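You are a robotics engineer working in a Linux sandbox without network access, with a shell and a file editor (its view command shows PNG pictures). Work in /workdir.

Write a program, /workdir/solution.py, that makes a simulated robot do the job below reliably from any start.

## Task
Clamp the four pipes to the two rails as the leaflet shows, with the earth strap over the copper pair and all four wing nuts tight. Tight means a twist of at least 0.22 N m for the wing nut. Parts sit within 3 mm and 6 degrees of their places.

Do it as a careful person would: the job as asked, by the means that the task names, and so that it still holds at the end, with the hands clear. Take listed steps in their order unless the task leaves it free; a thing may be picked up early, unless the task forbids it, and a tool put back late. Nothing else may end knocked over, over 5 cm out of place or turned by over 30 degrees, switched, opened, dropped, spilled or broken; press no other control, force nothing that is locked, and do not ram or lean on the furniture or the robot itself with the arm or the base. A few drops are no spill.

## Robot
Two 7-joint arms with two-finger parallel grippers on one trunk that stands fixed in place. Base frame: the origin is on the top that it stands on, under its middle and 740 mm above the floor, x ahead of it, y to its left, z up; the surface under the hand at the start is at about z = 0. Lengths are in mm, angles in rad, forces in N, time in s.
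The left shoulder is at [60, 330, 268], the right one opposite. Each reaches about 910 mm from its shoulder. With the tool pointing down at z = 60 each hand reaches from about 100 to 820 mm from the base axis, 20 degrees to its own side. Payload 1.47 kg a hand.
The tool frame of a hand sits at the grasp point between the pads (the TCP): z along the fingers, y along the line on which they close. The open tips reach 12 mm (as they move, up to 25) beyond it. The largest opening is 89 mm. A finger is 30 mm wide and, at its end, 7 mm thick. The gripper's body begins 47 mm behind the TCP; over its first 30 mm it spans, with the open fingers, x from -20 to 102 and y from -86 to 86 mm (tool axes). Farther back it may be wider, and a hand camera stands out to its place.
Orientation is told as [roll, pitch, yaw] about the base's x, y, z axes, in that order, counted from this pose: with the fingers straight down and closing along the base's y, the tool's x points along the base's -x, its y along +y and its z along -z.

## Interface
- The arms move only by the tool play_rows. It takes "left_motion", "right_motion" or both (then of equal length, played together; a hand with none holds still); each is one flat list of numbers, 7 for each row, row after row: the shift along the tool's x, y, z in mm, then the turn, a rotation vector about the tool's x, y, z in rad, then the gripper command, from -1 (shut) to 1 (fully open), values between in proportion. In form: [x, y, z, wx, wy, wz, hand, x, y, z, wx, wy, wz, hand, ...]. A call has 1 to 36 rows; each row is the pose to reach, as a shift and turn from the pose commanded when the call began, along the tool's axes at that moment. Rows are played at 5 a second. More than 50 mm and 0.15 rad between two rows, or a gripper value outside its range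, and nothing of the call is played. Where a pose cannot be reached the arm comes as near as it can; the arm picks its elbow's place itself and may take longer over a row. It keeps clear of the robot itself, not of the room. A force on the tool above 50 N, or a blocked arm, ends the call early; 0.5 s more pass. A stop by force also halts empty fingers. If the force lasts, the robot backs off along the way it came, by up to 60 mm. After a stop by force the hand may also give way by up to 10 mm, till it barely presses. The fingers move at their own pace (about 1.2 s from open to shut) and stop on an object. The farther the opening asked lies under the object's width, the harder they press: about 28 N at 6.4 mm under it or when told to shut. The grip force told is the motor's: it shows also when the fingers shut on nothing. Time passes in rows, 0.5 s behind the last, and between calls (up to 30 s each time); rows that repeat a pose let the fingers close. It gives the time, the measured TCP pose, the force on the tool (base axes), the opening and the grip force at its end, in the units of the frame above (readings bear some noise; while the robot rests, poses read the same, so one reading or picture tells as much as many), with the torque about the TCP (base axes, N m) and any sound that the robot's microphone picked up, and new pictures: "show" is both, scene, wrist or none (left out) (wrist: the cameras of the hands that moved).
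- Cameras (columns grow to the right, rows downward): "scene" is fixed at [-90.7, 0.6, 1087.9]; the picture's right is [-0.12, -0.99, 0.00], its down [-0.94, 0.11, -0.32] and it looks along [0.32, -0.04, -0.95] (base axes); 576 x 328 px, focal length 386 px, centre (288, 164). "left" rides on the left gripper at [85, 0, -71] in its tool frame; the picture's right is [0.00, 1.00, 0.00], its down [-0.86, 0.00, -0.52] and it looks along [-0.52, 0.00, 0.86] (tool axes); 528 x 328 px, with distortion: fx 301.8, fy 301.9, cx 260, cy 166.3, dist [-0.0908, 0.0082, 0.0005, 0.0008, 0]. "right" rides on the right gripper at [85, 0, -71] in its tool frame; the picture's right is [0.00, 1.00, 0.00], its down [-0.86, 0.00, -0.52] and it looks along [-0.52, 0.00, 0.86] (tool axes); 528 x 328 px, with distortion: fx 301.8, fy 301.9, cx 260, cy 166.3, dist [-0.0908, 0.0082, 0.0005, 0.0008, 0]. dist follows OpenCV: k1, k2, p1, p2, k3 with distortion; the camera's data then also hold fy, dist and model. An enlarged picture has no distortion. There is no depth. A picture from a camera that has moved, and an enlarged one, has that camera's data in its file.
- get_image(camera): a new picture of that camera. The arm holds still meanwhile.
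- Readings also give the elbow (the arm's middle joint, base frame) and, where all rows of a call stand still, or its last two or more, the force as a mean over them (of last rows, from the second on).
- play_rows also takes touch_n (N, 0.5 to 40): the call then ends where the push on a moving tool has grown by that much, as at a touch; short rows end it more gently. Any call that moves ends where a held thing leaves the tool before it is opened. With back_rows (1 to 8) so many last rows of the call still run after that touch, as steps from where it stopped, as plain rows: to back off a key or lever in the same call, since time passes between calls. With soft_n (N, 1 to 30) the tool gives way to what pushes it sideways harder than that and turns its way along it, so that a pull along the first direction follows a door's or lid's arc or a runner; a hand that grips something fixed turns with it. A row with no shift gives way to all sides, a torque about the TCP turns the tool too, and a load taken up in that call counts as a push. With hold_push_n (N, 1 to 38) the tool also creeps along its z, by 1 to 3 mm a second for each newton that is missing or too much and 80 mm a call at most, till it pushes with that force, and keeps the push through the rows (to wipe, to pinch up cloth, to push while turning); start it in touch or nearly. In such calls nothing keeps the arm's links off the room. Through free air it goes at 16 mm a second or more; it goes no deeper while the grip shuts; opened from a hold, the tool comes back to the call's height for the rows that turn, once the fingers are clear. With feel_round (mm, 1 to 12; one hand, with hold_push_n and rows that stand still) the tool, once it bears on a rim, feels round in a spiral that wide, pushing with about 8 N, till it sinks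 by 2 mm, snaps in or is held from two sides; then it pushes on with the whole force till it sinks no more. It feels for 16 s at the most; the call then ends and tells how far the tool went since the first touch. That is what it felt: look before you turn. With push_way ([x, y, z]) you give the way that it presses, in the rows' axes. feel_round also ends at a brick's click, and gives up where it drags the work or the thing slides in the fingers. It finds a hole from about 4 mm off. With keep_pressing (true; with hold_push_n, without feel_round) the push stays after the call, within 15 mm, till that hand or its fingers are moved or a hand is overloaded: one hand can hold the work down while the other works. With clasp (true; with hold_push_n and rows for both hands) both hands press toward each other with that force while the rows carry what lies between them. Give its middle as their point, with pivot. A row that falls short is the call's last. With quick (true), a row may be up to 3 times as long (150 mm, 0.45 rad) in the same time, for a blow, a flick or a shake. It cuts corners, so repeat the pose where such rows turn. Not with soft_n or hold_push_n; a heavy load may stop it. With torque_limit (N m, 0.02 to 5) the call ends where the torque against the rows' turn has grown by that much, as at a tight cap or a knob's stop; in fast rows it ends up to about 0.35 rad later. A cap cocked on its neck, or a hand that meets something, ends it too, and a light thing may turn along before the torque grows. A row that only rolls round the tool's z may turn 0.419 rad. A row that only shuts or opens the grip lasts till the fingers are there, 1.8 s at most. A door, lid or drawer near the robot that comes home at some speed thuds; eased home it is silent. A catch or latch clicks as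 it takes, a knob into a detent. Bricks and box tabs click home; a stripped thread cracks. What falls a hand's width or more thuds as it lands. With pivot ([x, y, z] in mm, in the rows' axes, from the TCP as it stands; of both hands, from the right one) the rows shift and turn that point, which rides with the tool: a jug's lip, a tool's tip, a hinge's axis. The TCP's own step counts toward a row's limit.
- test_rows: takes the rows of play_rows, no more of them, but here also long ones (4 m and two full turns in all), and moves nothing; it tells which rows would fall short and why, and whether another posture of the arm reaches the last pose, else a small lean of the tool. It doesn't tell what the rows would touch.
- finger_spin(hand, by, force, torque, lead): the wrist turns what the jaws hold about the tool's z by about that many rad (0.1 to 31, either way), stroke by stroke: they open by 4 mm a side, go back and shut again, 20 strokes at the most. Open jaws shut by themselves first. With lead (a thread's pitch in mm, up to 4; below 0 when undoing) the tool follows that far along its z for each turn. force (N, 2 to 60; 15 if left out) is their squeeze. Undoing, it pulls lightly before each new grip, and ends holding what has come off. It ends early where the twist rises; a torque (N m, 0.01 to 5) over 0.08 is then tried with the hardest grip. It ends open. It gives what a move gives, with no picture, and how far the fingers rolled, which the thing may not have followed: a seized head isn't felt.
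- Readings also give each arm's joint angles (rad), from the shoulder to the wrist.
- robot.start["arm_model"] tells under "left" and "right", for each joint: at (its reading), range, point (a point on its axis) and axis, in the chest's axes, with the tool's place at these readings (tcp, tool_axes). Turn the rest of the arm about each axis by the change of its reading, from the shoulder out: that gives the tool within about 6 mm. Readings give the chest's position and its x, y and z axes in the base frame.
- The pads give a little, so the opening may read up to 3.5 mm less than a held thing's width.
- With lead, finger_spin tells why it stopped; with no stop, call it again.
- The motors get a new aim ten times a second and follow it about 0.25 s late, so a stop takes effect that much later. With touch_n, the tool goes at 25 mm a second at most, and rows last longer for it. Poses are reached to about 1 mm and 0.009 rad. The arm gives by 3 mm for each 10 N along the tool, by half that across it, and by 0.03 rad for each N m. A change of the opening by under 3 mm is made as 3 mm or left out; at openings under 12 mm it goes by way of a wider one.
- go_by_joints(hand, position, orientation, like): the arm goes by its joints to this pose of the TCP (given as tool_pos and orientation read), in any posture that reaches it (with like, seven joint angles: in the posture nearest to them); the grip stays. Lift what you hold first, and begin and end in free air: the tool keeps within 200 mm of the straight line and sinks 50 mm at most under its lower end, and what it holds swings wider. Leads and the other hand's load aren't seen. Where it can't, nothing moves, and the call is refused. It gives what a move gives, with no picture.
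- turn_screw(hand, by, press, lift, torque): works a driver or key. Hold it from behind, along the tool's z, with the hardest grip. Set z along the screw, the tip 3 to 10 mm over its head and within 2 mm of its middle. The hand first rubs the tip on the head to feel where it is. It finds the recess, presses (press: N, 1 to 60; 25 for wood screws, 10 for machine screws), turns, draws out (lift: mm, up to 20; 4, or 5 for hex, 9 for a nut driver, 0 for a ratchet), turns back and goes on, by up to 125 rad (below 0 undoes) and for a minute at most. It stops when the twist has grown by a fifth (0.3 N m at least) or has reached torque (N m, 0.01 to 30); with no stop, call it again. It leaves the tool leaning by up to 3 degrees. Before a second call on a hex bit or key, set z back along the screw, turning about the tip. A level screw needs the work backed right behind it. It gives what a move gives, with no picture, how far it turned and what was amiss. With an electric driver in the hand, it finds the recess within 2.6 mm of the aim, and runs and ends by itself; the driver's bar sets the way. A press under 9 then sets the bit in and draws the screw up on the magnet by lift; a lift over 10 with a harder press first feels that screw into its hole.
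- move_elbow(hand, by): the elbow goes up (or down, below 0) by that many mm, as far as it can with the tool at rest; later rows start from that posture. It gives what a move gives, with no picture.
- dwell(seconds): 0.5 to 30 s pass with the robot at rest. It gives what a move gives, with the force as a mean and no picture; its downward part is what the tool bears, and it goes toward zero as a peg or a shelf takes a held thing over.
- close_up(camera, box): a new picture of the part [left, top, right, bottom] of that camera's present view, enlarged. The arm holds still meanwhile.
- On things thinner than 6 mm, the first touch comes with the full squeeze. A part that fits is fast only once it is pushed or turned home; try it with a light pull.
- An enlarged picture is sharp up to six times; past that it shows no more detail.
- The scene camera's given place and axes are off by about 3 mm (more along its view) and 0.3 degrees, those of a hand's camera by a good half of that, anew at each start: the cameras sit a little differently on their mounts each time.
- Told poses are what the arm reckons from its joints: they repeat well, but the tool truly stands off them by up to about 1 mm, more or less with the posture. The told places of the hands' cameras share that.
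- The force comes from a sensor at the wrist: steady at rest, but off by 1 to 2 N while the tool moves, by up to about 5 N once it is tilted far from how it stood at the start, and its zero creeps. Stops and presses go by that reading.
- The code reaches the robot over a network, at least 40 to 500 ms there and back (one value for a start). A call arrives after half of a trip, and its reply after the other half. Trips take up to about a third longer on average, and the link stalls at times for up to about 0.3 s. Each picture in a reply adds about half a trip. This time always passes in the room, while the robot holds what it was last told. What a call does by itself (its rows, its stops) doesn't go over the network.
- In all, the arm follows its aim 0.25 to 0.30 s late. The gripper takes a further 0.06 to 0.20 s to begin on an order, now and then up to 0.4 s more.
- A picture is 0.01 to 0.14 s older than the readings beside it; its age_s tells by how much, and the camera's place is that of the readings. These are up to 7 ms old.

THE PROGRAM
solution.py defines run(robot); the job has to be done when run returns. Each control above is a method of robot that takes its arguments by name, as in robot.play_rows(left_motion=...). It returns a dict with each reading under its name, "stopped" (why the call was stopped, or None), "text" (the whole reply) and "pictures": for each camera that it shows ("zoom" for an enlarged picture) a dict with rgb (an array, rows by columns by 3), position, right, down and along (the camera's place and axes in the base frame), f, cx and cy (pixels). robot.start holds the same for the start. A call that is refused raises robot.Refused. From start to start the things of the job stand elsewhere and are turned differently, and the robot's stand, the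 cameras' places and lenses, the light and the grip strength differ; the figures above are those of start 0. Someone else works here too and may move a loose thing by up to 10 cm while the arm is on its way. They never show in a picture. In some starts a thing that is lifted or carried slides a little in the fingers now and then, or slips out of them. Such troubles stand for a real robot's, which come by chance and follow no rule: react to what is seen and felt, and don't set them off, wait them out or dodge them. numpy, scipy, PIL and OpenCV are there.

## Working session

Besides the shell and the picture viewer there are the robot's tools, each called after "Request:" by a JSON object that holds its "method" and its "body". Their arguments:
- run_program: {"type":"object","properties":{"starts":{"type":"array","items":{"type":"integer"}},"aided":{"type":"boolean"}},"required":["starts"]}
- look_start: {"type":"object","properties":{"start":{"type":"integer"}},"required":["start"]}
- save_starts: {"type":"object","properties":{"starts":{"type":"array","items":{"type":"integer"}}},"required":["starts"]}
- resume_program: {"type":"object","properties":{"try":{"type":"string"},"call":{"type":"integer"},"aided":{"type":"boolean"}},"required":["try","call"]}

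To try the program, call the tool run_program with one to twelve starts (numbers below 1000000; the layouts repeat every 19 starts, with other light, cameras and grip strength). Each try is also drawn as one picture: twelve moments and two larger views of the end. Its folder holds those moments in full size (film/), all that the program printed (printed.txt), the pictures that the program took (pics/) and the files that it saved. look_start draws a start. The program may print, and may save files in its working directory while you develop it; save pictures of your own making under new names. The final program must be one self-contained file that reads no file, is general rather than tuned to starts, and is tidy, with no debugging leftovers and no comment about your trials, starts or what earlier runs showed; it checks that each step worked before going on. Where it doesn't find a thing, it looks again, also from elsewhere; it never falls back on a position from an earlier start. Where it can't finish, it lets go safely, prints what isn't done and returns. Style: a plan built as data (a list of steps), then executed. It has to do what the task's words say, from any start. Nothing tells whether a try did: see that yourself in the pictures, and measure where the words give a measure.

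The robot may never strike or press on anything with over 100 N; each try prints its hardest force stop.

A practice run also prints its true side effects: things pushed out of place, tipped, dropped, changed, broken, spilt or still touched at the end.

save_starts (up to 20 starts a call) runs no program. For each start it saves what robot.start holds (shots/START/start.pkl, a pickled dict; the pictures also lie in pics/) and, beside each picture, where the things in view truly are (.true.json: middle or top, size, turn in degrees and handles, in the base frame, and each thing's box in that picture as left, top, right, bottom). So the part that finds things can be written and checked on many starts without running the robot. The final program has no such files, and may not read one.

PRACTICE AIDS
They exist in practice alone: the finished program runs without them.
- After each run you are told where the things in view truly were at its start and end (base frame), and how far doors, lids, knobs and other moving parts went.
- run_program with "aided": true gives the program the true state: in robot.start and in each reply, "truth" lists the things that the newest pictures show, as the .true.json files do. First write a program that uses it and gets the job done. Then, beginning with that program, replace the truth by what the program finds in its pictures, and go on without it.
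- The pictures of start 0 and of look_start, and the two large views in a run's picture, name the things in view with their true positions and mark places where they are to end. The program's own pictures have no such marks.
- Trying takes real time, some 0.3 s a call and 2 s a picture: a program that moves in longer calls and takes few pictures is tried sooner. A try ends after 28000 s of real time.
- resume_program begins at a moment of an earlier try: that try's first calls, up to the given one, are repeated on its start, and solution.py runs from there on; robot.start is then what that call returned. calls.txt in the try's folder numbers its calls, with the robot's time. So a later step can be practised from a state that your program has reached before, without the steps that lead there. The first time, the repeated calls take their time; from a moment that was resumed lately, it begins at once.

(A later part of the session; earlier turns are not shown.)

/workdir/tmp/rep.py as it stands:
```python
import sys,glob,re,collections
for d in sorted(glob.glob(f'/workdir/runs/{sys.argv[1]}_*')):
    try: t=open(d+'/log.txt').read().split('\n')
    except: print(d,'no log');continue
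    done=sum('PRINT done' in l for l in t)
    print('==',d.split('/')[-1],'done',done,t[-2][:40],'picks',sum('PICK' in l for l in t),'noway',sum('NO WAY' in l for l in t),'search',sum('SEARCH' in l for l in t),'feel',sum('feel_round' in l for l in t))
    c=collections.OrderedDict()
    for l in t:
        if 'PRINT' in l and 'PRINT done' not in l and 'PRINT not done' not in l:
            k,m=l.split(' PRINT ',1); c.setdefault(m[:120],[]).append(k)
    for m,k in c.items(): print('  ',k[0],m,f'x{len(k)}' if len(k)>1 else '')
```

```bash
cd /workdir && sed -n 1,330p src/i_job.py
```

```text
# ---------------------------------------------------------------------------------------------
# Looking, fetching and putting down
# ---------------------------------------------------------------------------------------------

RELAY_COST, RELEASE, SECTOR, SPIN_OPENING = 4, 7, 210, 50
SLIDES = [*product((-4, 0, 4), (0, 4, 8), (-16, -8, 0, 8, 16)), *product(range(-24, 25, 4), (0,), (0,))]


class Workplace:
    """Both arms and what they know of the room."""

    def __init__(self, robot, kinds):
        self.arms = [Arm(robot, side) for side in ('left', 'right')]
        self.room = Room([arm.chain.shoulder for arm in self.arms])
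        self.kinds, self.plates, self.refused, self.mishaps = kinds, {}, [], []

    def wanted(self, kind):
        return self.kinds.count(kind) - sum(part.kind is kind for part in self.room.mounted)

    def user_of(self, step):
        """The arm that is best placed for the step's seat."""
        return min(self.plates, key=lambda arm: abs(arm.radius(moved(self.plates[arm], step.seat[:3, 3])) - 450))

    def send(self, arm, goal):
        (posture,), (able,) = arm.chain.postures(goal)
        return able and travel(arm, self.room.space(), goal, posture)

    def park(self, arm):
        if distance(arm.aim, arm.parking) > 20:
            self.send(arm, arm.parking)

    def make_way(self, arm):
        for other in self.arms:
            if other is not arm:
                self.park(other)

    def move(self, arm, goal):
        """Take an arm to a pose in free air, with the other one out of the way; tells whether it got there."""
        self.make_way(arm)
        return self.send(arm, goal)

    def view(self, arm, target, reach, bearing=None, pitch=25):
        """Bring the camera to where it sees the target, as near to that bearing and pitch as it can get."""
        space, choices = self.room.space(), np.array(list(product(range(0, 360, 20), (30, 15, 0, -15))))
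        tools = np.array([viewpoint(target, turned, reach, tipped, above=8) for turned, tipped in choices])
        joints, able = space.reach(arm, tools, round(arm.opening), 16, 30)
        able &= space.in_sight((tools @ CAMERA)[:, :3, 3], target)
        costs = np.abs(choices[:, 1] - pitch) / 15 + strain(arm, joints) + (
            0.5 * np.abs(joints - arm.joints).sum(1) if bearing is None
            else np.abs((choices[:, 0] - bearing + 180) % 360 - 180) / 15)
        return any(self.move(arm, tools[i]) for i in [i for i in np.argsort(costs) if able[i]][:6])

    def sweep(self, depth):
        """Pictures of the whole table, taken along a line at this depth."""
        pictures = []
        for arm in self.arms[::-1]:
            shoulder = arm.chain.shoulder[1]
            for y in shoulder + np.sign(shoulder) * np.arange(-230, 571, 200):
                outward = 90 * np.sign(y - shoulder)
                if any(self.move(arm, viewpoint((depth, y, 0), b, 450, 21, 10)) for b in (outward, -outward)):
                    pictures += [arm.photo(box) for box in ((0, 0, 330, 215), (198, 0, 528, 215))]
        return pictures

    def survey(self):
        """Find the plate, the rack, the leaflet and the loose parts."""
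        for arm in self.arms:
            if arm.aim[2, 3] < 350:
                arm.go(raised(arm.aim, 350 - arm.aim[2, 3]))
        pictures = []
        for depth in (320, 400, 260):
            pictures += self.sweep(depth)
            table = TopView(pictures)
            (plate, _), (rack, _), (leaflet, _) = found = [
                find_fixture(pictures, shape, table.match(pattern, yaws)) for shape, pattern, yaws in (
                    (PLATE, PLATE_PATTERN, range(-90, 90, 5)), (RACK, RACK_PATTERN, range(-90, 90, 5)),
                    (LEAFLET_FRONT, LEAFLET_PATTERN, range(-45, 45, 3)))]
            if all(borne > least for (_, borne), least in zip(found, (0.55, 0.25, 0.35))):
                break
        else:
            raise Trouble("the plate, the rack and the leaflet didn't all show")
        self.room.fixtures += [(RACK, rack), (LEAFLET, leaflet), (PLATE, plate)]
        for picture in pictures:
            self.take_in(picture, set(self.kinds))
        self.room.clutter = TopView(pictures, self.room.things()).clutter(TALLEST)
        for arm in self.arms[::-1]:
            self.calibrate(arm)

    def calibrate(self, arm):
        """Measure the plate, and how the arm's camera sits, from four sides."""
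        plate, pictures = self.room.fixtures[-1][1], []
        middle = moved(plate, (0, 0, 30))
        if arm.radius(middle) > 760:
            return
        outward = np.degrees(np.arctan2(*(middle - arm.chain.shoulder)[1::-1]))
        for bearing, pitch, reach in ((-120, 10, 330), (-40, 25, 300), (40, 0, 330), (130, 15, 300)):
            if self.view(arm, middle, reach, outward + bearing, pitch):
                pictures.append(arm.photo((40, 0, 488, 278)))
        if len(pictures) < 3:
            return
        mount, plate, borne = calibrate(pictures, PLATE, plate)
        if borne > 0.6:
            plate = max((plate, plate @ turn('z', 180)),
                        key=lambda place: support([match_edges(picture, STUDS, place, 1) for picture in pictures]))
            arm.mount, self.plates[arm], self.room.fixtures[-1] = mount, plate, (PLATE, plate)

    def take_in(self, picture, kinds, every_rest=False):
        """Bring the list of loose parts up to date with a picture."""
        room = self.room
        settled = picture.shown(room.fixtures + [(part.kind.shape, part.place) for part in room.mounted])
        for seen in sorted(spot_parts(picture, kinds, settled, every_rest), key=lambda part: -part.quality):
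            rivals = [part for part in room.loose if np.linalg.norm(part.middle - seen.middle) < 18]
            on_robot = any(np.linalg.norm(seen.middle[:2] - foot[:2, 3]) < 62 for _, foot in room.fixtures[:3])
            if not on_robot and seen.quality > max([DOUBTFUL] + [part.quality for part in rivals]):
                room.loose = [part for part in room.loose if part not in rivals] + [seen]

    def search(self, kind, near):
        """Look for a part of this kind, first around where it may be and then all over the table."""
        def sure():
            return sum(part.kind is kind and part.quality > SURE for part in self.room.loose)
        before, plate = sure(), self.room.fixtures[-1][1]
        spots = sorted(lattice((90, 550), span(600, plate[1, 3]), (0, 0), 240), key=lambda s: np.linalg.norm(s - near))
        near = np.array([*near[:2], 0])
        for spot, bearing in [(near, None), (near, 0), (near, 120), (near, 240), *((spot, None) for spot in spots)]:
            spot = spot + (0, 0, min(40, self.room.space().ground(spot)))
            for arm in sorted(self.arms, key=lambda arm: abs(arm.radius(spot) - 350)):
                if self.view(arm, spot, 330, bearing):
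                    picture = arm.photo((40, 0, 488, 278))
                    self.room.loose = [part for part in self.room.loose if not vanished(picture, part)]
                    before = min(before, sure())
                    self.take_in(picture, {other for other in self.kinds if self.wanted(other)})
                    if sure() <= before:
                        self.take_in(picture, {kind}, every_rest=True)
                    break
            if sure() > before:
                return

    def inspect(self, arm, part):
        """Measure a loose part from close by."""
        kind, shape = part.kind, part.kind.shape
        picture = arm.photo_of(moved(part.place, shape.corners), 18)
        others = picture.shown(self.room.things(without=part))

        def refit(place, slack):
            place, borne = fit([picture], shape, place, slack, 4, others=others)
            return Sighting(kind, place, borne * likeness(picture, shape, place, others))
        seen = refit(part.place, (4, 4, 0.3, 0.5, 0.5, 4))
        if seen.quality < 0.8 or kind is NUT:
            spot = moved(part.place, shape.middle if kind.anchor is None else kind.anchor)
            floor = max(0, moved(part.place, shape.corners)[:, 2].min())
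            rival = sight(picture, kind, (*spot[:2], floor * (floor > 2)), 14, range(len(kind.rests)), others)
            seen = max(seen, refit(rival.place, (2, 2, 0.5, 3, 3, 2)), key=lambda option: option.quality)
        if seen.quality < SURE - 0.1 * (part.quality > SURE):
            self.room.loose.remove(part)
            raise Missing(f"the {kind.name} isn't where it was seen", kind, part.middle)
        part.place, part.quality = seen.place, max(seen.quality, SURE + 0.01)

    def is_refused(self, arm, tool):
        return any(by is arm and distance(tool, other) < 12 and angle_between(tool, other) < 7
                   for by, other in self.refused)

    def seat_poses(self, arm, step, load, headroom=0.5):
        """Tool poses at which the arm can mount what it holds, with their costs, the best first."""
        if arm not in self.plates:
            return []
        space, seat, grip = self.room.space(), self.plates[arm] @ step.seat, load.grip
        tools = np.array([seat @ turn('z', yaw) @ inverse(load.place) for yaw in step.yaws])
        joints, able = space.reach(arm, tools, grip.width + RELEASE, 0, headroom)
        able &= (lean(tools) < step.lean) & space.reach(arm, [raised(tool, 75) for tool in tools], grip.width, 6, 3)[1]
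        costs = strain(arm, joints) + lean(tools) / 15
        if step.kind is NUT:
            for angle in range(30, SECTOR + 1, 30):
                turned = joints + np.eye(7)[6] * arm.chain.clockwise * np.radians(angle)
                able &= np.abs(turned[:, 6]) < arm.chain.limits[6, 1] - 0.05
                able &= space.fits_hand(tools @ turn('z', angle), SPIN_OPENING, 2, 0.5)
                costs = np.maximum(costs, strain(arm, turned))
        return sorted(((costs[i], tools[i]) for i in np.flatnonzero(able) if not self.is_refused(arm, tools[i])),
                      key=lambda option: option[0])

    def best_grasp(self, step, part):
        """The cheapest way on with this part: straight to the step's seat, by way of a free spot, or a push."""
        space = self.room.space(without=part)
        setback = 4 * sum(np.linalg.norm(spot - part.middle) < 25 for spot in self.mishaps)
        best = None
        for option in self.ranked(space, part, grasps(space, part)):
            if best and option.cost + setback >= best.cost:
                break
            load = Load(part.kind, option.held, option.grip)
            ways = [(RELAY_COST + cost, False) for cost, _ in ways_down(load, option.tool @ option.held)[:1]]
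            if step.accepts(load):
                ways += [(cost / 2, True) for cost, _ in self.seat_poses(option.arm, step, load)[:1]]
            for cost, direct in ways:
                if not best or option.cost + setback + cost < best.cost:
                    best = replace(option, cost=option.cost + setback + cost, direct=direct)
        if not best or best.cost > PUSH_COST:
            options = self.ranked(space, part, pushes(space, self.arms, part))[:1] + [best] * bool(best)
            best = min(options, key=lambda option: option.cost, default=None)
        return best

    def ranked(self, space, part, options):
        """The options that an arm can take, the cheapest first."""
        options = [option for arm in self.arms if arm.radius(part.middle) < 850
                   for option in within_reach(arm, space, part, options) if not self.is_refused(arm, option.tool)]
        for option in options:
            option.cost += 1.5 * (not self.is_looking(option, part))
        return sorted(options, key=lambda option: option.cost)

    @staticmethod
    def is_looking(grasp, part):
        look = look_pose(grasp.tool, part.kind.shape, part.place)
        return distance(grasp.arm.aim, look) < 30 and angle_between(grasp.arm.aim, look) < 25

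    def choose(self, step):
        """The part of the step's kind that is easiest to take."""
        for searched in (False, True):
            parts = sorted((part for part in self.room.loose if part.kind is step.kind), key=lambda part: -part.quality)
            plans = [(self.best_grasp(step, part), part) for rank, part in enumerate(parts)
                     if rank < self.wanted(step.kind) or part.quality > 0.8]
            plans = [(grasp.cost + 30 * (part.quality < SURE), part) for grasp, part in plans if grasp]
            if plans:
                return min(plans, key=lambda plan: plan[0])[1]
            if not searched:
                self.search(step.kind, self.room.fixtures[-1][1][:3, 3])
        raise Trouble(f'no {step.kind.name} is to be had')

    def approach(self, step, part):
        """Bring a hand to where it sees the part and can go on to grasp it."""
        measured = False
        for _ in range(40):
            grasp = self.best_grasp(step, part)
            if grasp is None:
                break
            arm = grasp.arm
            self.make_way(arm)
            if measured and self.is_looking(grasp, part):
                if arm.can(grasp.path):
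                    return grasp
            elif arm.could(grasp.tool) and self.move(arm, look_pose(grasp.tool, part.kind.shape, part.place)):
                self.inspect(arm, part)
                measured = True
                continue
            self.refused.append((arm, grasp.tool))
        raise Trouble(f'no hand gets at the {part.kind.name}')

    def take(self, step, part):
        """Pick the part up, or push it to where that can be done; gives the grasp."""
        grasp = self.approach(step, part)
        try:
            grasp.arm.set_grip(grasp.grip.opening)
            if grasp.arm.go(grasp.before):
                raise Trouble(f"the hand doesn't get down to the {part.kind.name}")
            (self.push if grasp.held is None else self.pick)(part, grasp)
        except Trouble:
            self.refused.append((grasp.arm, grasp.tool))
            self.mishaps.append(part.middle)
            raise
        return grasp

    def push(self, part, grasp):
        arm, tool, way = grasp.arm, grasp.tool, unit(grasp.push)
        stop = arm.go(tool, 5, touch_n=3) or arm.go(shift(*grasp.push) @ tool, 5, touch_n=12)
        slid = max(0, (arm.tool - tool)[:3, 3] @ way)
        behind = shift(*-min(slid, 4) * way) @ raised(arm.aim, 2)
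        arm.play([behind, behind @ shift(z=-20), behind @ shift(z=-45)])
        arm.set_grip(SPIN_OPENING)
        self.room.loose.remove(part)
        self.search(part.kind, part.middle + 0.7 * slid * way)
        if stop and slid < 30:
            raise Trouble(f"the {part.kind.name} can't be pushed that way")

    def pick(self, part, grasp):
        arm, grip, tool = grasp.arm, grasp.grip, grasp.tool
        above = tool @ shift(z=-grip.bite - 30)
        on_floor = overlaps(tool[None], part, grip)[0] < 7 and part.kind is NUT
        arm.go(raised(tool, -4 * on_floor), 5, touch_n=2 if on_floor else 4)
        if arm.tool[2, 3] > tool[2, 3] + 3:
            arm.go(above)
            raise Trouble(f'the fingers met something on the way to the {part.kind.name}')
        if on_floor:
            arm.go(raised(arm.aim, 1.2))
        arm.set_grip(0)
        if not -3.6 < arm.opening - grip.width < 2.5 or arm.opening < 2:
            width = arm.opening
            arm.set_grip(grip.opening)
            arm.go(above)
            raise Trouble(f'the fingers shut on {width:.0f} mm instead of {grip.width:.0f} mm')
        self.room.loose.remove(part)
        arm.load = Load(part.kind, shift(*-between(tool, arm.tool)[:3] * (1, 0, 1)) @ grasp.held, grip)
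        arm.go(above, 15)
        self.lift_clear(arm)
        self.measure_load(arm)

    def lift_clear(self, arm):
        """Raise the hand until it and its load are free of the things below."""
        tools = np.array([raised(arm.aim, height) for height in range(0, 100, 10)])
        first = np.argmax(self.room.space().fits_hand(tools, round(arm.opening), 6, 10, arm.load))
        if first:
            arm.go(tools[first], 15)

    @staticmethod
    def measure_load(arm):
        """See how the load lies in the fingers, in which it may have slid or turned."""
        load, shape = arm.load, arm.load.kind.shape
        if load.kind in PIPES:
            return 1
        picture = arm.photo_of(moved(arm.tool @ load.place, shape.corners), 8)

        def refit(slide):
            place, borne = fit([picture], shape, picture.tool @ slide @ load.place, (2, 0.3, 1, 0.3, 2, 0.3), 2.5,
                               picture.tool[:3, :3])
            return inverse(picture.tool) @ place, borne
        held, borne = refit(np.eye(4))
        if borne < 0.75:
            pads = shift(z=tip_length(load.grip.width) - 5)
            rival, better = max((refit(shift(x, 0, z) @ pads @ turn('y', tilt) @ inverse(pads))
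                                 for x, z, tilt in SLIDES), key=lambda result: result[1])
            if better > borne + 0.1:
                held, borne = rival, better
        if borne > 0.45:
            load.place = held
        return borne

    @staticmethod
    def let_go(arm, spare):
        """Open the fingers and draw the hand off; gives the part as it was left."""
        load, arm.load = arm.load, None
        part = Sighting(load.kind, arm.tool @ load.place, 0.9)
        arm.set_grip(min(FULL_OPENING, arm.opening + spare))
        arm.go(raised(arm.aim, 50), 25)
        return part
```

```bash
cd /workdir && sed -n 330,600p src/i_job.py; cat src/j_plan.py; cat dev/log.py
```

```text
    def set_down(self, arm, user):
        """Put the load on a free spot of the table, for the user arm to take it from there."""
        load = arm.load
        ways = [tool for _, tool in ways_down(load, arm.aim @ load.place)]
        ways.append(set_down_pose(load, downward((0, 0, 0), 0) @ pose(axes=load.place[:3, :3])))
        for tool in (tool for way in ways for tool in set_down_poses(arm, self.room.space(), way, user)[:4]):
            if not (self.move(arm, raised(tool, 45)) and arm.can(arm.line(tool))):
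                continue
            arm.go(raised(tool, 35))
            arm.go(raised(tool, -8), 3, touch_n=3)
            if arm.tool[2, 3] < tool[2, 3] + 8:
                part = self.let_go(arm, 16)
                part.place = settled(part.kind, part.place)
                self.room.loose.append(part)
                return
            arm.go(raised(tool, 60))
        raise Trouble(f'there is no room to put the {arm.load.kind.name} down')

    def withdraw(self, arm):
        """Put down what the hand still holds, and take it clear of the work."""
        with suppress(Trouble):
            if arm.load:
                self.lift_clear(arm)
                self.set_down(arm, arm)
        with suppress(Trouble):
            if arm.load:
                arm.go(raised(arm.aim, -arm.aim[2, 3]), 5, touch_n=3)
                self.let_go(arm, 16)
            self.park(arm)


# ---------------------------------------------------------------------------------------------
# Mounting
# ---------------------------------------------------------------------------------------------

THREAD_PITCH, THREAD_START, TIGHT = 1.25, 5, 0.36


def rolled(tool, angle, step, sinking=0.0):
    """Poses that turn the tool clockwise in steps of so many degrees, and go down by so much for each turn."""
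    angles = np.linspace(0, angle, int(np.ceil(abs(angle) / step)) + 1)[1:]
    return [tool @ shift(z=sinking * a / 360) @ turn('z', a) for a in angles]


def hemmed_in(place, part):
    """Whether a loose part lies so near the plate that the pipes, once they are on, leave no room for the fingers."""
    corners = moved(inverse(place.room.fixtures[-1][1]) @ part.place, part.kind.shape.corners)
    gap = np.linalg.norm(np.maximum(0, np.abs(corners[:, :2]) - 100), axis=1).min()
    lying_nut = part.kind is NUT and part.place[2, 2] < 0.5
    return part.kind not in PIPES and part.quality > SURE and gap < (55 if lying_nut else 25)


def make_room(place, step):
    """Move the parts that the pipes would hem in to free spots."""
    for _ in range(12):
        options = [(place.best_grasp(step, part), part) for part in place.room.loose if hemmed_in(place, part)]
        options = [(grasp.cost, part) for grasp, part in options if grasp]
        if not options:
            return
        arm = place.take(step, min(options, key=lambda option: option[0])[1]).arm
        if arm.load:
            place.set_down(arm, place.user_of(step))


def come_over(place, arm, step, tool, height):
    """Bring the hand to this height over a pose from which it can do the step; tells whether it got there."""
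    if arm.could(tool) and place.move(arm, raised(tool, height)):
        turning = rolled(tool, SECTOR, 20) if step.kind is NUT else []
        if arm.can(arm.line(tool) + turning):
            return True
    place.refused.append((arm, tool))
    return False


def hover(place, arm, step, height):
    """Bring the load to this height over its seat; gives the seat, turned as the load is."""
    for _, tool in place.seat_poses(arm, step, arm.load, headroom=-2.5)[:8]:
        if come_over(place, arm, step, tool, height):
            return tool @ arm.load.place
    raise Trouble(f"the {arm.side} hand doesn't get to the seat")


def sight_studs(place, arm, step, seat):
    """The seat, moved to where the camera sees the studs from both sides of the load."""
    tips, tool = moved(place.plates[arm], step.studs), seat @ inverse(arm.load.place)
    above = raised(tool, step.entry + 25)
    shifts = []
    for tip, side in zip(tips[[0, -1]], (1, -1)):
        eye = (above @ CAMERA)[:3, 3]
        ray = tool[:3, :3] @ (-0.17, 0.22 * side, 1)
        view = shift(*(tip - ray * (tip[2] - eye[2]) / ray[2] - eye)) @ above
        if place.room.space().fits_hand(view, arm.load.grip.width, 6, 6, arm.load) and arm.can(arm.line(view)):
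            arm.go(view)
            found, shown = find_stud_end(arm.photo_of(tip[None], 12), tip)
            if shown > 0.45:
                shifts.append(found - tip)
    return shift(*np.mean(shifts, 0)) @ seat if shifts else seat


def over_seat(arm, seat):
    return arm.carried[2, 3] - seat[2, 3]


def lower(arm, seat, height, to=-3, step=4):
    """Come over the seat at this height, and go on down until the load touches something."""
    tool = seat @ inverse(arm.load.place)
    arm.play(arm.line(raised(tool, height + 14)) + [raised(tool, height + h) for h in (7, 2, 0, 0)])
    arm.go(raised(tool, to), step, touch_n=4)


def check_hold(place, arm, seat):
    """Make sure that the load still lies in the fingers as it did."""
    place.measure_load(arm)
    error = between(seat, arm.carried)
    if np.linalg.norm(error[:2]) > 2.5 or np.degrees(np.linalg.norm(error[3:])) > 3:
        raise Trouble(f'the {arm.load.kind.name} has shifted in the fingers')


def slip_on(place, arm, step):
    """Slip a saddle, a top or the strap over its studs."""
    seat = sight_studs(place, arm, step, hover(place, arm, step, step.entry + 40))
    place.measure_load(arm)
    lower(arm, seat, step.entry + 4)
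    if over_seat(arm, seat) > 1.5:
        arm.go(raised(arm.aim, -over_seat(arm, seat) - 3), 3, touch_n=6)
    for push in (6, 12):
        if over_seat(arm, seat) > 1.5:
            check_hold(place, arm, seat)
        if over_seat(arm, seat) > 1.5:
            arm.press([arm.aim] * 3, push, feel_round=4)
    if over_seat(arm, seat) > 2.5:
        raise Trouble(f'the {step.kind.name} stays {over_seat(arm, seat):.0f} mm over its seat')
    confirm(place, arm, step, seat)


def lay_in(place, arm, step):
    """Lay a pipe in the grooves of its saddles."""
    seat = hover(place, arm, step, 75)
    lower(arm, seat, 38, to=-4)
    for push in (6, 9):
        if over_seat(arm, seat) > 1.5:
            arm.go(raised(arm.aim, -over_seat(arm, seat) - 3), 4, touch_n=push)
    if over_seat(arm, seat) > 15:
        raise Trouble(f'the {step.kind.name} stays {over_seat(arm, seat):.0f} mm over its seat')
    confirm(place, arm, step, seat)


def confirm(place, arm, step, seat):
    """Let go, and see whether the part sits."""
    shape, part = step.kind.shape, place.let_go(arm, RELEASE)
    place.room.loose.append(part)
    look = look_pose(arm.aim, shape, seat)
    if arm.can(arm.line(look)):
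        arm.go(look)
    picture = arm.photo_of(moved(seat, shape.corners), 8)
    others = picture.shown(place.room.things(without=part))
    starts, slack = [seat, part.place], (2, 2, 1, 0.5, 0.5, 2)
    if step.kind in PIPES:
        starts, slack = [seat @ shift(x) for x in (0, -5, 5, -10, 10)], (3, 0.3, 0.05, 0.01, 0.01, 0.3)
    part.place, borne = max((fit([picture], shape, start, slack, 3, seat[:3, :3], others) for start in starts),
                            key=lambda result: result[1])
    error = between(seat, part.place)
    if borne < 0.45 or np.linalg.norm(error[:3]) > 2.7 or np.degrees(np.linalg.norm(error[4:])) > 4.5:
        raise Trouble(f"the {step.kind.name} doesn't sit right")
    place.room.loose.remove(part)
    place.room.mounted.append(part)


def start_nut(place, arm, step):
    """Set a wing nut on its stud, and turn it until the thread holds it against a pull."""
    seat = sight_studs(place, arm, step, hover(place, arm, step, step.entry + 40))
    place.measure_load(arm)
    lower(arm, seat, step.entry + 4, to=step.entry - THREAD_START - 3, step=1.5)
    if over_seat(arm, seat) > step.entry - THREAD_START + 1.5:
        check_hold(place, arm, seat)
        arm.press([arm.aim] * 3, 5, feel_round=3)
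    axis = shift(*arm.carried[:2, 3])
    arm.press([axis @ turn('z', -angle) @ inverse(axis) @ arm.aim for angle in range(8, 121, 8)], 4)
    if over_seat(arm, seat) > step.entry - 2 or not arm.go(raised(arm.aim, 6), 0.7, touch_n=6):
        raise Trouble("the wing nut doesn't catch the thread")
    place.room.mounted.append(place.let_go(arm, 20))


def find_nut(place, arm, nut, seat):
    """Measure how far a nut on its stud is turned and how high it stands."""
    picture = arm.photo_of(moved(seat, NUT.shape.corners), 14)
    others = picture.shown(place.room.things(without=nut))
    starts = search(picture, NUT.shape, [raised(seat @ turn('z', yaw), height) for yaw in range(0, 180, 6)
                                         for height in np.arange(0, 9.1, 1.5)], 0, 3)
    found, borne = max((fit([picture], NUT.shape, start, (0.05, 1, 2, 0.1, 0.1, 5), 2.5, seat[:3, :3], others)
                        for start in starts), key=lambda result: result[1])
    if borne < 0.55:
        raise Trouble("the wing nut doesn't show on its stud")
    nut.place = found


def grip_wings(arm, path):
    """Follow the path with open fingers, and shut them on the wings."""
    if arm.play(path + path[-1:] * 2, [SPIN_OPENING] * (len(path) + 1) + [0]) or not 2 < arm.opening < 6.5:
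        raise Trouble("the fingers don't get hold of the wings")


def turn_down(arm, first, height, idle):
    """Turn a nut that stands so far over its seat until it is tight, by strokes that begin near the pose first."""
    def room():
        return SECTOR + 20 - (heading(first) - heading(arm.aim) + 20) % 360

    for _ in range(24):
        angle = room()
        path = rolled(arm.aim, angle, 20 if height > 2.5 else 8, THREAD_PITCH * (arm.aim[2, 3] > first[2, 3] + 0.6))
        if arm.play(path + path[-1:] * 2, torque_limit=0.15):
            for _ in range(int(room() / 2.5) + 1):
                arm.play(rolled(arm.aim, 2.5, 2.5) * 2)
                if arm.torque[2] - idle > TIGHT:
                    return
        height -= THREAD_PITCH * angle / 360
        centred = shift(*np.clip(arm.force[:2] / 13, -1, 1)) @ arm.aim
        grip_wings(arm, [centred, *rolled(centred, -180, 23)])
    raise Trouble("the wing nut doesn't get tight")


def tighten(place, step):
    """Turn a wing nut down its stud until it is tight."""
    seat = place.room.fixtures[-1][1] @ step.seat
    nut = min((part for part in place.room.mounted if part.kind is NUT), key=lambda part: distance(part.place, seat))
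    grasp = Load(NUT, inverse(downward((0, 0, step.entry + 2.5 + tip_length(4)), 0)), WING_FLATS)
    place.room.mounted.remove(nut)
    options = [(cost + 2 * (distance(arm.aim, tool) > 150), arm, tool)
               for arm in place.arms for cost, tool in place.seat_poses(arm, step, grasp)]
    place.room.mounted.append(nut)
    for _, arm, first in sorted(options, key=lambda option: option[0]):
        if come_over(place, arm, step, first, 35):
            break
    else:
        raise Trouble('no hand gets at the wing nut')
    place.refused.append((arm, first))
    seat = first @ grasp.place
    arm.set_grip(SPIN_OPENING + 10)
    find_nut(place, arm, nut, seat)
    height, idle = nut.place[2, 3] - seat[2, 3], arm.torque[2]
    tool = shift(*(nut.place - seat)[:2, 3], max(0, height - 2)) @ first
    try:
        if arm.go(tool, 5, touch_n=4):
            raise Trouble('the fingers met something on the way to the wings')
        grip_wings(arm, [tool, *rolled(tool, (heading(seat) - heading(nut.place) + 10) % 180 - 10, 23)])
        turn_down(arm, first, height, idle)
    finally:
        arm.set_grip(SPIN_OPENING + 10)
        arm.go(raised(arm.aim, 35), 25)
    find_nut(place, arm, nut, pose(seat[:3, 3], arm.aim[:3, :3]) @ LEVEL)
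    if nut.place[2, 3] > seat[2, 3] + 3:
        raise Trouble('the wing nut binds before it is down')
# ---------------------------------------------------------------------------------------------
# The plan
# ---------------------------------------------------------------------------------------------

ATTEMPTS = 20


@dataclass
class Step:
    """A part to mount, with its seat and the tips of its studs in the plate's axes."""
    name: str
    kind: Kind
    work: callable
    seat: np.ndarray
    studs: tuple = ()
    yaws: tuple = (0, 180)
    lean: float = 22
    fetch: bool = True

    @property
    def entry(self):
        """How far over its seat the part meets the studs."""
        return self.studs[0][2] - self.seat[2, 3]

    def accepts(self, load):
        """Whether a part that is held this way can be mounted."""
        upright = lean(self.seat @ inverse(load.place)) < self.lean
        return load.kind is self.kind and upright and (load.kind is not NUT or load.grip is WING_FLATS)


def make_plan():
    """The steps in the leaflet's order."""
    saddles, pipes, tops, straps, nuts = [], [], [], [], []
    for saddle, top, (y, tip), offset, pair in ((SMALL_SADDLE, SMALL_TOP, SMALL_STUD, 21, (HOT_PIPE, COLD_PIPE)),
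                                                (LARGE_SADDLE, LARGE_TOP, LARGE_STUD, 26, (WASTE_PIPE, WASTE_PIPE))):
        axis = RAIL_TOP - KEY_DEPTH + saddle.shape.high[2] + 0.7
        face = axis + 0.7 + top.shape.high[2]
        studs = [(x, y, tip) for x in RAILS]
        for pipe, side, where in zip(pair, (1, -1), ('left', 'right')):
            pipes.append(Step(f'{pipe.name} in the {where} grooves', pipe, lay_in, shift(0, y + side * offset, axis)))
        if saddle is SMALL_SADDLE:
            straps.append(Step('earth strap over the copper pair', STRAP, slip_on, shift(0, y, face), studs))
            face += STRAP_THICKNESS
        for x, stud, rail in zip(RAILS, studs, ('near', 'far')):
            across = shift(x, y) @ turn('z', 90)
            saddles.append(Step(f'{saddle.name} on the {rail} rail', saddle, slip_on,
                                raised(across, RAIL_TOP - KEY_DEPTH), [stud]))
            tops.append(Step(f'{top.name} on the {rail} rail', top, slip_on, raised(across, axis + 0.7), [stud]))
            nuts.append(Step(f'wing nut on the {rail} {top.name}', NUT, start_nut, shift(x, y, face), [stud],
                             yaws=range(0, 360, 15), lean=4))
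            nuts.append(replace(nuts[-1], name=f'{nuts[-1].name} tight', work=tighten, fetch=False))
    room = Step('room beside the plate', None, make_room, shift(), fetch=False)
    return [*saddles, room, *pipes, *tops, *straps, *nuts]


def carry_out(place, step):
    """Do one step; after trouble look again and try anew."""
    place.refused, missing, mountings = [], None, 0
    for _ in range(ATTEMPTS):
        try:
            if missing:
                lost, missing = missing, None
                place.search(lost.kind, lost.near)
            arm = next((arm for arm in place.arms if arm.load), None)
            if arm:
                place.lift_clear(arm)
            elif not step.fetch:
                return step.work(place, step)
            else:
                grasp = place.take(step, place.choose(step))
                arm, mountings = grasp.arm, 3 * grasp.direct
            if mountings:
                mountings -= 1
                return step.work(place, arm, step)
            if arm.load:
                place.set_down(arm, place.user_of(step))
        except Trouble as trouble:
            print(f'{step.name}: {trouble}')
            missing = trouble if isinstance(trouble, Missing) else None
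    if step.kind:
        raise Trouble(f'gave up after {ATTEMPTS} attempts')


def run(robot):
    plan = make_plan()
    place = Workplace(robot, [step.kind for step in plan if step.fetch])
    try:
        place.survey()
        while plan:
            carry_out(place, plan[0])
            print('done:', plan.pop(0).name)
    except Trouble as trouble:
        print(f'stopped: {trouble}')
        print('not done:', '; '.join(step.name for step in plan))
    for arm in place.arms:
        place.withdraw(arm)


# ---- development instrumentation ----
import pickle, time as _time
np.set_printoptions(precision=1, suppress=True, linewidth=220)
_S = dict(clock=0, n=0, truth=[], last=None)
_print = print
_LOG = open('log.txt', 'w', buffering=1)
def L(*a): _print(f"[{_S['clock']:.0f}|{_S['n']}]", *a, file=_LOG)
def print(*a): L('PRINT', *a); (_print(str(a[0])[:90]) if str(a[0]).startswith('stopped') else None)
def P(T): return f"{T[:3,3]} b{heading(T):.0f} l{lean(T):.0f}"
def six(v): return np.r_[v[:3], np.degrees(v[3:])]
class Spy:
    def __init__(s, r): s.r = r; s.start = r.start; s.Refused = r.Refused
    def __getattr__(s, n):
        def f(**k):
            _S['n'] += 1
            try: d = getattr(s.r, n)(**k)
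            except s.Refused as e:
                (L('   REFUSED', n, str(e)[:150]) if 'found no way' not in str(e) else None); raise
            _S['clock'] = d.get('clock', _S['clock']); _S['last'] = d
            if d.get('truth'):
                t = d['truth']; _S['truth'] = t.get('things', t) if isinstance(t, dict) else t
            ex = [l for l in d['text'].split('\n') if l and not l.startswith(('left_', 'right_', 'clock', 'chest'))]
            if n == 'test_rows':
                if 'every row is' not in d['text']: L('   test', ' '.join(ex)[:300])
            elif n != 'close_up':
                side = k.get('hand') or ('left' if 'left_motion' in k else 'right')
                o = {a: b for a, b in k.items() if a in ('touch_n', 'hold_push_n', 'torque_limit', 'feel_round')}
                ex = [e.replace('the force on the tool changed by as much as was asked','touch').replace('stopped in row','st').split('; the ')[0][:100] for e in ex if 'joints allow' not in e and 'stops so far' not in e and 'arm so far' not in e]
                if any('leant' in e or 'blocked' in e for e in ex): L('PRINT LEANT:', ex[0], d[side+'_joint angles'])
                if o or ex or VERBOSE: L('   ', n[:4], side[0], o or '', np.array(d[side+'_tool_pos']), 'F', np.array(d[side+'_ft_force']), 'Tz', d[side+'_torque'][2], 'w', d[side+'_opening'], 'q7', d[side+'_joint angles'][6], ex or '')
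            return d
        return f
VERBOSE = False
_pics = []
def _wrap(owner, name, before=None, after=None):
    g = owner[name] if isinstance(owner, dict) else getattr(owner, name)
    static = not isinstance(owner, dict) and isinstance(owner.__dict__[name], staticmethod)
    def f(*a, **k):
        b = before(*a, **k) if before else None
        r = g(*a, **k)
        if after: after(r, b, *a, **k)
        return r
    if isinstance(owner, dict): owner[name] = f
    else: setattr(owner, name, staticmethod(f) if static else f)
def _true(kind, p):
    c = [t for t in _S['truth'] if t['name'].split()[0] == kind.name.split()[0] and t['name'].split()[-1] == kind.name.split()[-1]]
    if not c: return ''
    t = min(c, key=lambda t: np.linalg.norm(p-t['centre'])); return f"true {p-t['centre']} y{t['yaw']} t{t['tilt']}"
def _shot(r, b, arm, *a, **k):
    _S['pic'] = r; _pics.append(dict(n=_S['n'], side=arm.side, pic=_S['last']['pictures']['zoom'], opening=arm.opening, mount=arm.mount, load=arm.load and (arm.load.kind.name, arm.load.place)))
def _draw(tag, shape, place, others=()):
    p = _S['pic']; im = p.rgb.copy()
    for u, v in p.pixels(outline(p, shape, place, others)[0]): cv2.circle(im, (int(u*8), int(v*8)), 6, (255, 0, 255), -1, cv2.LINE_AA, 3)
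    _pics[-1].update(tag=tag, place=place); cv2.imwrite(f"v{_S['n']:04d}_{tag}.jpg", im[:, :, ::-1])
_wrap(Arm, 'photo', after=_shot)
_wrap(Workplace, 'calibrate', after=lambda r, b, s, arm: L('cal', arm.side, six(between(np.eye(4), arm.mount)), P(s.plates[arm]) if arm in s.plates else None))
_wrap(Workplace, 'survey', after=lambda r, b, s: L('survey', '; '.join(f"{p.kind.name} {p.middle[:2].round()} {p.quality:.2f}" for p in sorted(s.room.loose, key=lambda p: (p.kind.name, -p.quality)))))
def _ins(r, b, s, arm, part): L('inspect', part.kind.name, part.middle, 'moved', part.middle-b, f'q{part.quality:.2f} up{part.place[2,2]:.2f}', _true(part.kind, part.middle)); _draw('insp', part.kind.shape, part.place)
_wrap(Workplace, 'inspect', lambda s, arm, part: part.middle, _ins)
_wrap(Workplace, 'pick', lambda s, part, g: L('PICK', part.kind.name, g.arm.side, 'w', g.grip.width, P(g.tool), f'cost {g.cost:.1f}', 'direct' if g.direct else 'relay'))
_wrap(Workplace, 'push', lambda s, part, g: L('PUSH', part.kind.name, g.arm.side, part.middle, P(g.tool), 'by', g.push, f'cost {g.cost:.1f}'))
_wrap(globals(), 'slip_out', after=lambda r, b, arm, space: r and L('  SLIPPED OUT to', P(arm.aim)))
def _ml(r, b, arm): L('  load', six(between(b, arm.load.place)), f'borne {r:.2f} w{arm.opening}', _true(arm.load.kind, moved(arm.tool@arm.load.place, arm.load.kind.shape.middle))); _draw('load', arm.load.kind.shape, _S['pic'].tool@arm.load.place)
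_wrap(Workplace, 'measure_load', lambda arm: arm.load.place, _ml)
_wrap(Workplace, 'search', lambda s, kind, near: L('SEARCH', kind.name, near), lambda r, b, s, kind, near: L('found', '; '.join(f'{p.middle[:2].round()} q{p.quality:.2f} u{p.place[2,2]:.1f}' for p in s.room.loose if p.kind is kind and p.quality > 0.5)))
_wrap(Workplace, 'set_down', after=lambda r, b, s, arm, *a: L('SET DOWN', s.room.loose[-1].middle))
_wrap(Workplace, 'send', after=lambda r, b, s, arm, goal: r or L('  NO WAY', arm.side, P(goal), 'from', P(arm.aim), arm.joints.tolist()))
def _fit(r, b, pictures, shape, place, *a, **k):
    _S['fit'] = r
STUD_END = Shape([mark(circle(3.15, 0, 0, 0)), block((0, 1), span(1), (-30, -29), OTHER, False)], 1)
def _st(r, b, picture, tip): L('  stud', r[0]-tip, f'{r[1]:.2f}'); _draw('stud', STUD_END, shift(*r[0]))
_wrap(globals(), 'find_stud_end', after=_st)
_wrap(globals(), 'fit', after=_fit)
def _cf(r, b, place, arm, step, seat):
    p = place.room.mounted[-1]; L('  confirm', six(between(seat, p.place)), f"{_S['fit'][1]:.2f}", _true(p.kind, moved(seat, p.kind.shape.middle))); _draw('conf', p.kind.shape, p.place)
_wrap(globals(), 'confirm', lambda place, arm, step, seat: L(f'  seated {over_seat(arm, seat):.1f}', arm.force), _cf)
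_wrap(globals(), 'lower', after=lambda r, b, arm, seat, h, **k: L('  lowered', f'over {over_seat(arm, seat):.1f} (from {h:.1f})', (arm.carried-seat)[:2,3]))
def _fn(r, b, place, arm, nut, seat): L('  nut', six(between(seat, nut.place)), f"{_S['fit'][1]:.2f}", _true(NUT, nut.middle)); _draw('nut', NUT.shape, nut.place)
_wrap(globals(), 'find_nut', after=_fn)
import io, base64, zlib
def _named():
    d = {k: v for k, v in globals().items() if isinstance(v, (Kind, Shape))}
    d.update({k+'.shape': v.shape for k, v in d.items() if isinstance(v, Kind)})
    d.update({f'{k.name}.g{i}': g for k, gs in GRIPS.items() for i, g in enumerate(gs)})
    return d
def _save(r, b, place, step):
    names = {id(v): k for k, v in _named().items()}
    class Pk(pickle.Pickler):
        def persistent_id(s, o): return 'robot' if isinstance(o, Spy) else (o.__name__ if isinstance(o, type) and o.__name__ in globals() and globals()[o.__name__] is o and not o.__module__.startswith(('scipy', 'numpy')) else names.get(id(o)))
    place.done = getattr(place, 'done', len(place.room.mounted) - 1) + 1
    place.room.key = place.room.last_space = None
    f = io.BytesIO(); Pk(f).dump((place, _S['n']))
    open(f'state{place.done:02d}_{_S["n"]}.bin', 'wb').write(base64.b64encode(zlib.compress(f.getvalue())))
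_wrap(globals(), 'carry_out', after=_save)
def _resume(text, extra=0, count=99):
    global Workplace, make_plan
    mp, W = make_plan, Workplace
    def load(robot, kinds):
        names = {**globals(), **_named(), 'robot': robot, 'Workplace': W}
        class Un(pickle.Unpickler):
            def persistent_load(s, k): return names[k]
        place, _S['n'] = Un(io.BytesIO(zlib.decompress(base64.b64decode(text)))).load()
        W.survey = lambda s: None
        for a in place.arms: a.chain.clockwise = np.sign(a.chain.axes[6] @ a.chain.tool[:3, 2])
        place.mishaps = getattr(place, 'mishaps', [])
        place.done += extra
        place.kinds = kinds; del _S['plan'][:place.done]; del _S['plan'][count:]
        globals()['Workplace'] = W
        return place
    def plan(): _S['plan'] = mp(); return _S['plan']
    Workplace, make_plan = load, plan
_run = run
def run(robot):
    try: _run(Spy(robot))
    finally:
        L('END cpu', _time.process_time()); _print('end', _S['clock'], _S['n'])
        if KEEP: pickle.dump(_pics, open('pics.pkl', 'wb'))
KEEP = True
```

```bash
cd /workdir && python3 tmp/rep.py 036 | cut -c1-220 | head -150; cat tmp/lg.sh tmp/res.sh tmp/st.py tmp/v.py
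```

```text
== 036_start24 done 3 [600|356] END cpu 136.856053716 picks 4 noway 1 search 19 feel 1
   [260|181] large saddle on the far rail: the large saddle slipped out of the fingers 
   [438|260] large saddle on the far rail: the large saddle isn't where it was seen x15
   [594|354] stopped: gave up after 20 attempts 
== 036_start32 done 20 [3121|1869] END cpu 589.239546262 picks 22 noway 28 search 23 feel 0
   [1496|880] wing nut on the far large top: no wing nut is to be had x8
   [1564|905] wing nut on the far large top: the wing nut isn't where it was seen x5
   [2197|1418] wing nut on the far large top: the fingers shut on 0 mm instead of 4 mm 
   [3108|1867] stopped: gave up after 20 attempts 
== 036_start33 done 18 [4073|4075] END cpu 872.356325273 picks 31 noway 111 search 35 feel 1
   [100|66] small saddle on the near rail: the fingers shut on 0 mm instead of 30 mm 
   [130|100] small saddle on the far rail: the small saddle isn't where it was seen 
   [172|144] large saddle on the near rail: the right hand doesn't get to the seat x12
   [304|271] room beside the plate: the wing nut can't be pushed that way 
   [975|858] wing nut on the near small top: the wing nut slipped out of the fingers x2
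   [1401|1085] wing nut on the far small top: the wing nut slipped out of the fingers 
   [2656|3389] wing nut on the near large top: the wing nut doesn't catch the thread 
   [2660|3394] wing nut on the near large top: the wing nut slipped out of the fingers 
   [2676|3411] wing nut on the near large top: no hand gets at the wing nut x7
   [2705|3421] wing nut on the near large top: no wing nut is to be had x8
   [4066|4073] stopped: gave up after 20 attempts 
== 036_start34 done 16 [3050|2959] END cpu 599.168386746 picks 15 noway 70 search 20 feel 0
   [791|576] wing nut on the far small top: no hand gets at the wing nut x3
   [1076|905] wing nut on the far small top: no wing nut is to be had x16
   [3034|2957] stopped: gave up after 20 attempts 
== 036_start36 done 22 [1849|1389] END cpu 203.088792446 picks 26 noway 22 search 13 feel 1
   [86|54] small saddle on the near rail: the fingers shut on 0 mm instead of 76 mm 
   [119|87] small saddle on the far rail: the small saddle isn't where it was seen 
   [248|197] room beside the plate: the wing nut can't be pushed that way 
   [471|342] small top on the near rail: the small top slipped out of the fingers 
   [1177|886] wing nut on the near large top: the wing nut slipped out of the fingers 
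   [1599|1274] wing nut on the far large top: the wing nut can't be pushed that way x2
== 036_start39 done 18 [2327|2800] END cpu 142.150002193 picks 20 noway 225 search 3 feel 1
   [1470|1022] wing nut on the near large top: there is no room to put the wing nut down x17
   [1470|2686] stopped: gave up after 20 attempts 
#!/bin/bash
# lg.sh RUN from to [width]
awk -F'[|\\]]' -v a=$2 -v b=$3 '$2>=a && $2<=b' /workdir/runs/$1/log.txt | sed 's/     play//; s/ hand would fall short//; s/(1 is at the shoulder)//; s/another posture of the arm reaches the last pose/ALT/; s/no clear posture reaches the last pose from here/NOALT/; s/ (\(right\|left\) hand)//' | cut -c1-${4:-170}
#!/bin/bash
# tmp/res.sh RUN NN [extra [count]]: append resume from state NN of that run; prints the call number
f=$(ls /workdir/runs/$1/state$2_*.bin); echo "_resume('$(cat $f)', ${3:-0}, ${4:-99})" >> /workdir/solution.py; echo call $(basename $f .bin | cut -d_ -f2)
"""offline: load a saved state.  place,plan=state('033_start13',3)"""
import glob,pickle,io,zlib,base64,sys
import __main__ as M
src=''.join(open(f).read()+'\n\n' for f in sorted(glob.glob('/workdir/src/[a-z]_*.py')))
exec(compile(src,'sol','exec'),M.__dict__)
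G=M.__dict__
G['np'].set_printoptions(precision=1,suppress=True,linewidth=200)
def named():
    d = {k: v for k, v in G.items() if isinstance(v, (G['Kind'], G['Shape']))}
    d.update({k+'.shape': v.shape for k, v in d.items() if isinstance(v, G['Kind'])})
    d.update({f'{k.name}.g{i}': g for k, gs in G['GRIPS'].items() for i, g in enumerate(gs)})
    return d
def state(run,n):
    names={**G,**named(),'robot':None}
    class Un(pickle.Unpickler):
        def persistent_load(s,k): return names[k]
    f=glob.glob(f'/workdir/runs/{run}/state{n:02d}_*.bin')[0]
    return Un(io.BytesIO(zlib.decompress(base64.b64decode(open(f).read())))).load()[0],G['make_plan']()
def P(T): return f"{T[:3,3]} b{G['heading'](T):.0f} l{G['lean'](T):.0f}"
def pics(run): return pickle.load(open(f'/workdir/runs/{run}/pics.pkl','rb'))
"""v.py RUN n1 n2 ... : montage of raw pictures by call number -> tmp/a.png"""
import sys,pickle,cv2,numpy as np
ps={p['n']:p for p in pickle.load(open(f'/workdir/runs/{sys.argv[1]}/pics.pkl','rb'))}
ims=[]
for n in sys.argv[2:]:
    k=min(ps,key=lambda k:abs(k-int(n))); im=cv2.resize(ps[k]['pic']['rgb'][:,:,:3],(528,328))[:,:,::-1].copy()
    cv2.putText(im,str(k),(4,20),0,0.7,(0,255,255),2); ims.append(im)
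c=3 if len(ims)>4 or len(ims)==3 else min(2,len(ims))
while len(ims)%c: ims.append(ims[0]*0)
cv2.imwrite('/workdir/tmp/a.png',np.vstack([np.hstack(ims[i:i+c]) for i in range(0,len(ims),c)]))
```

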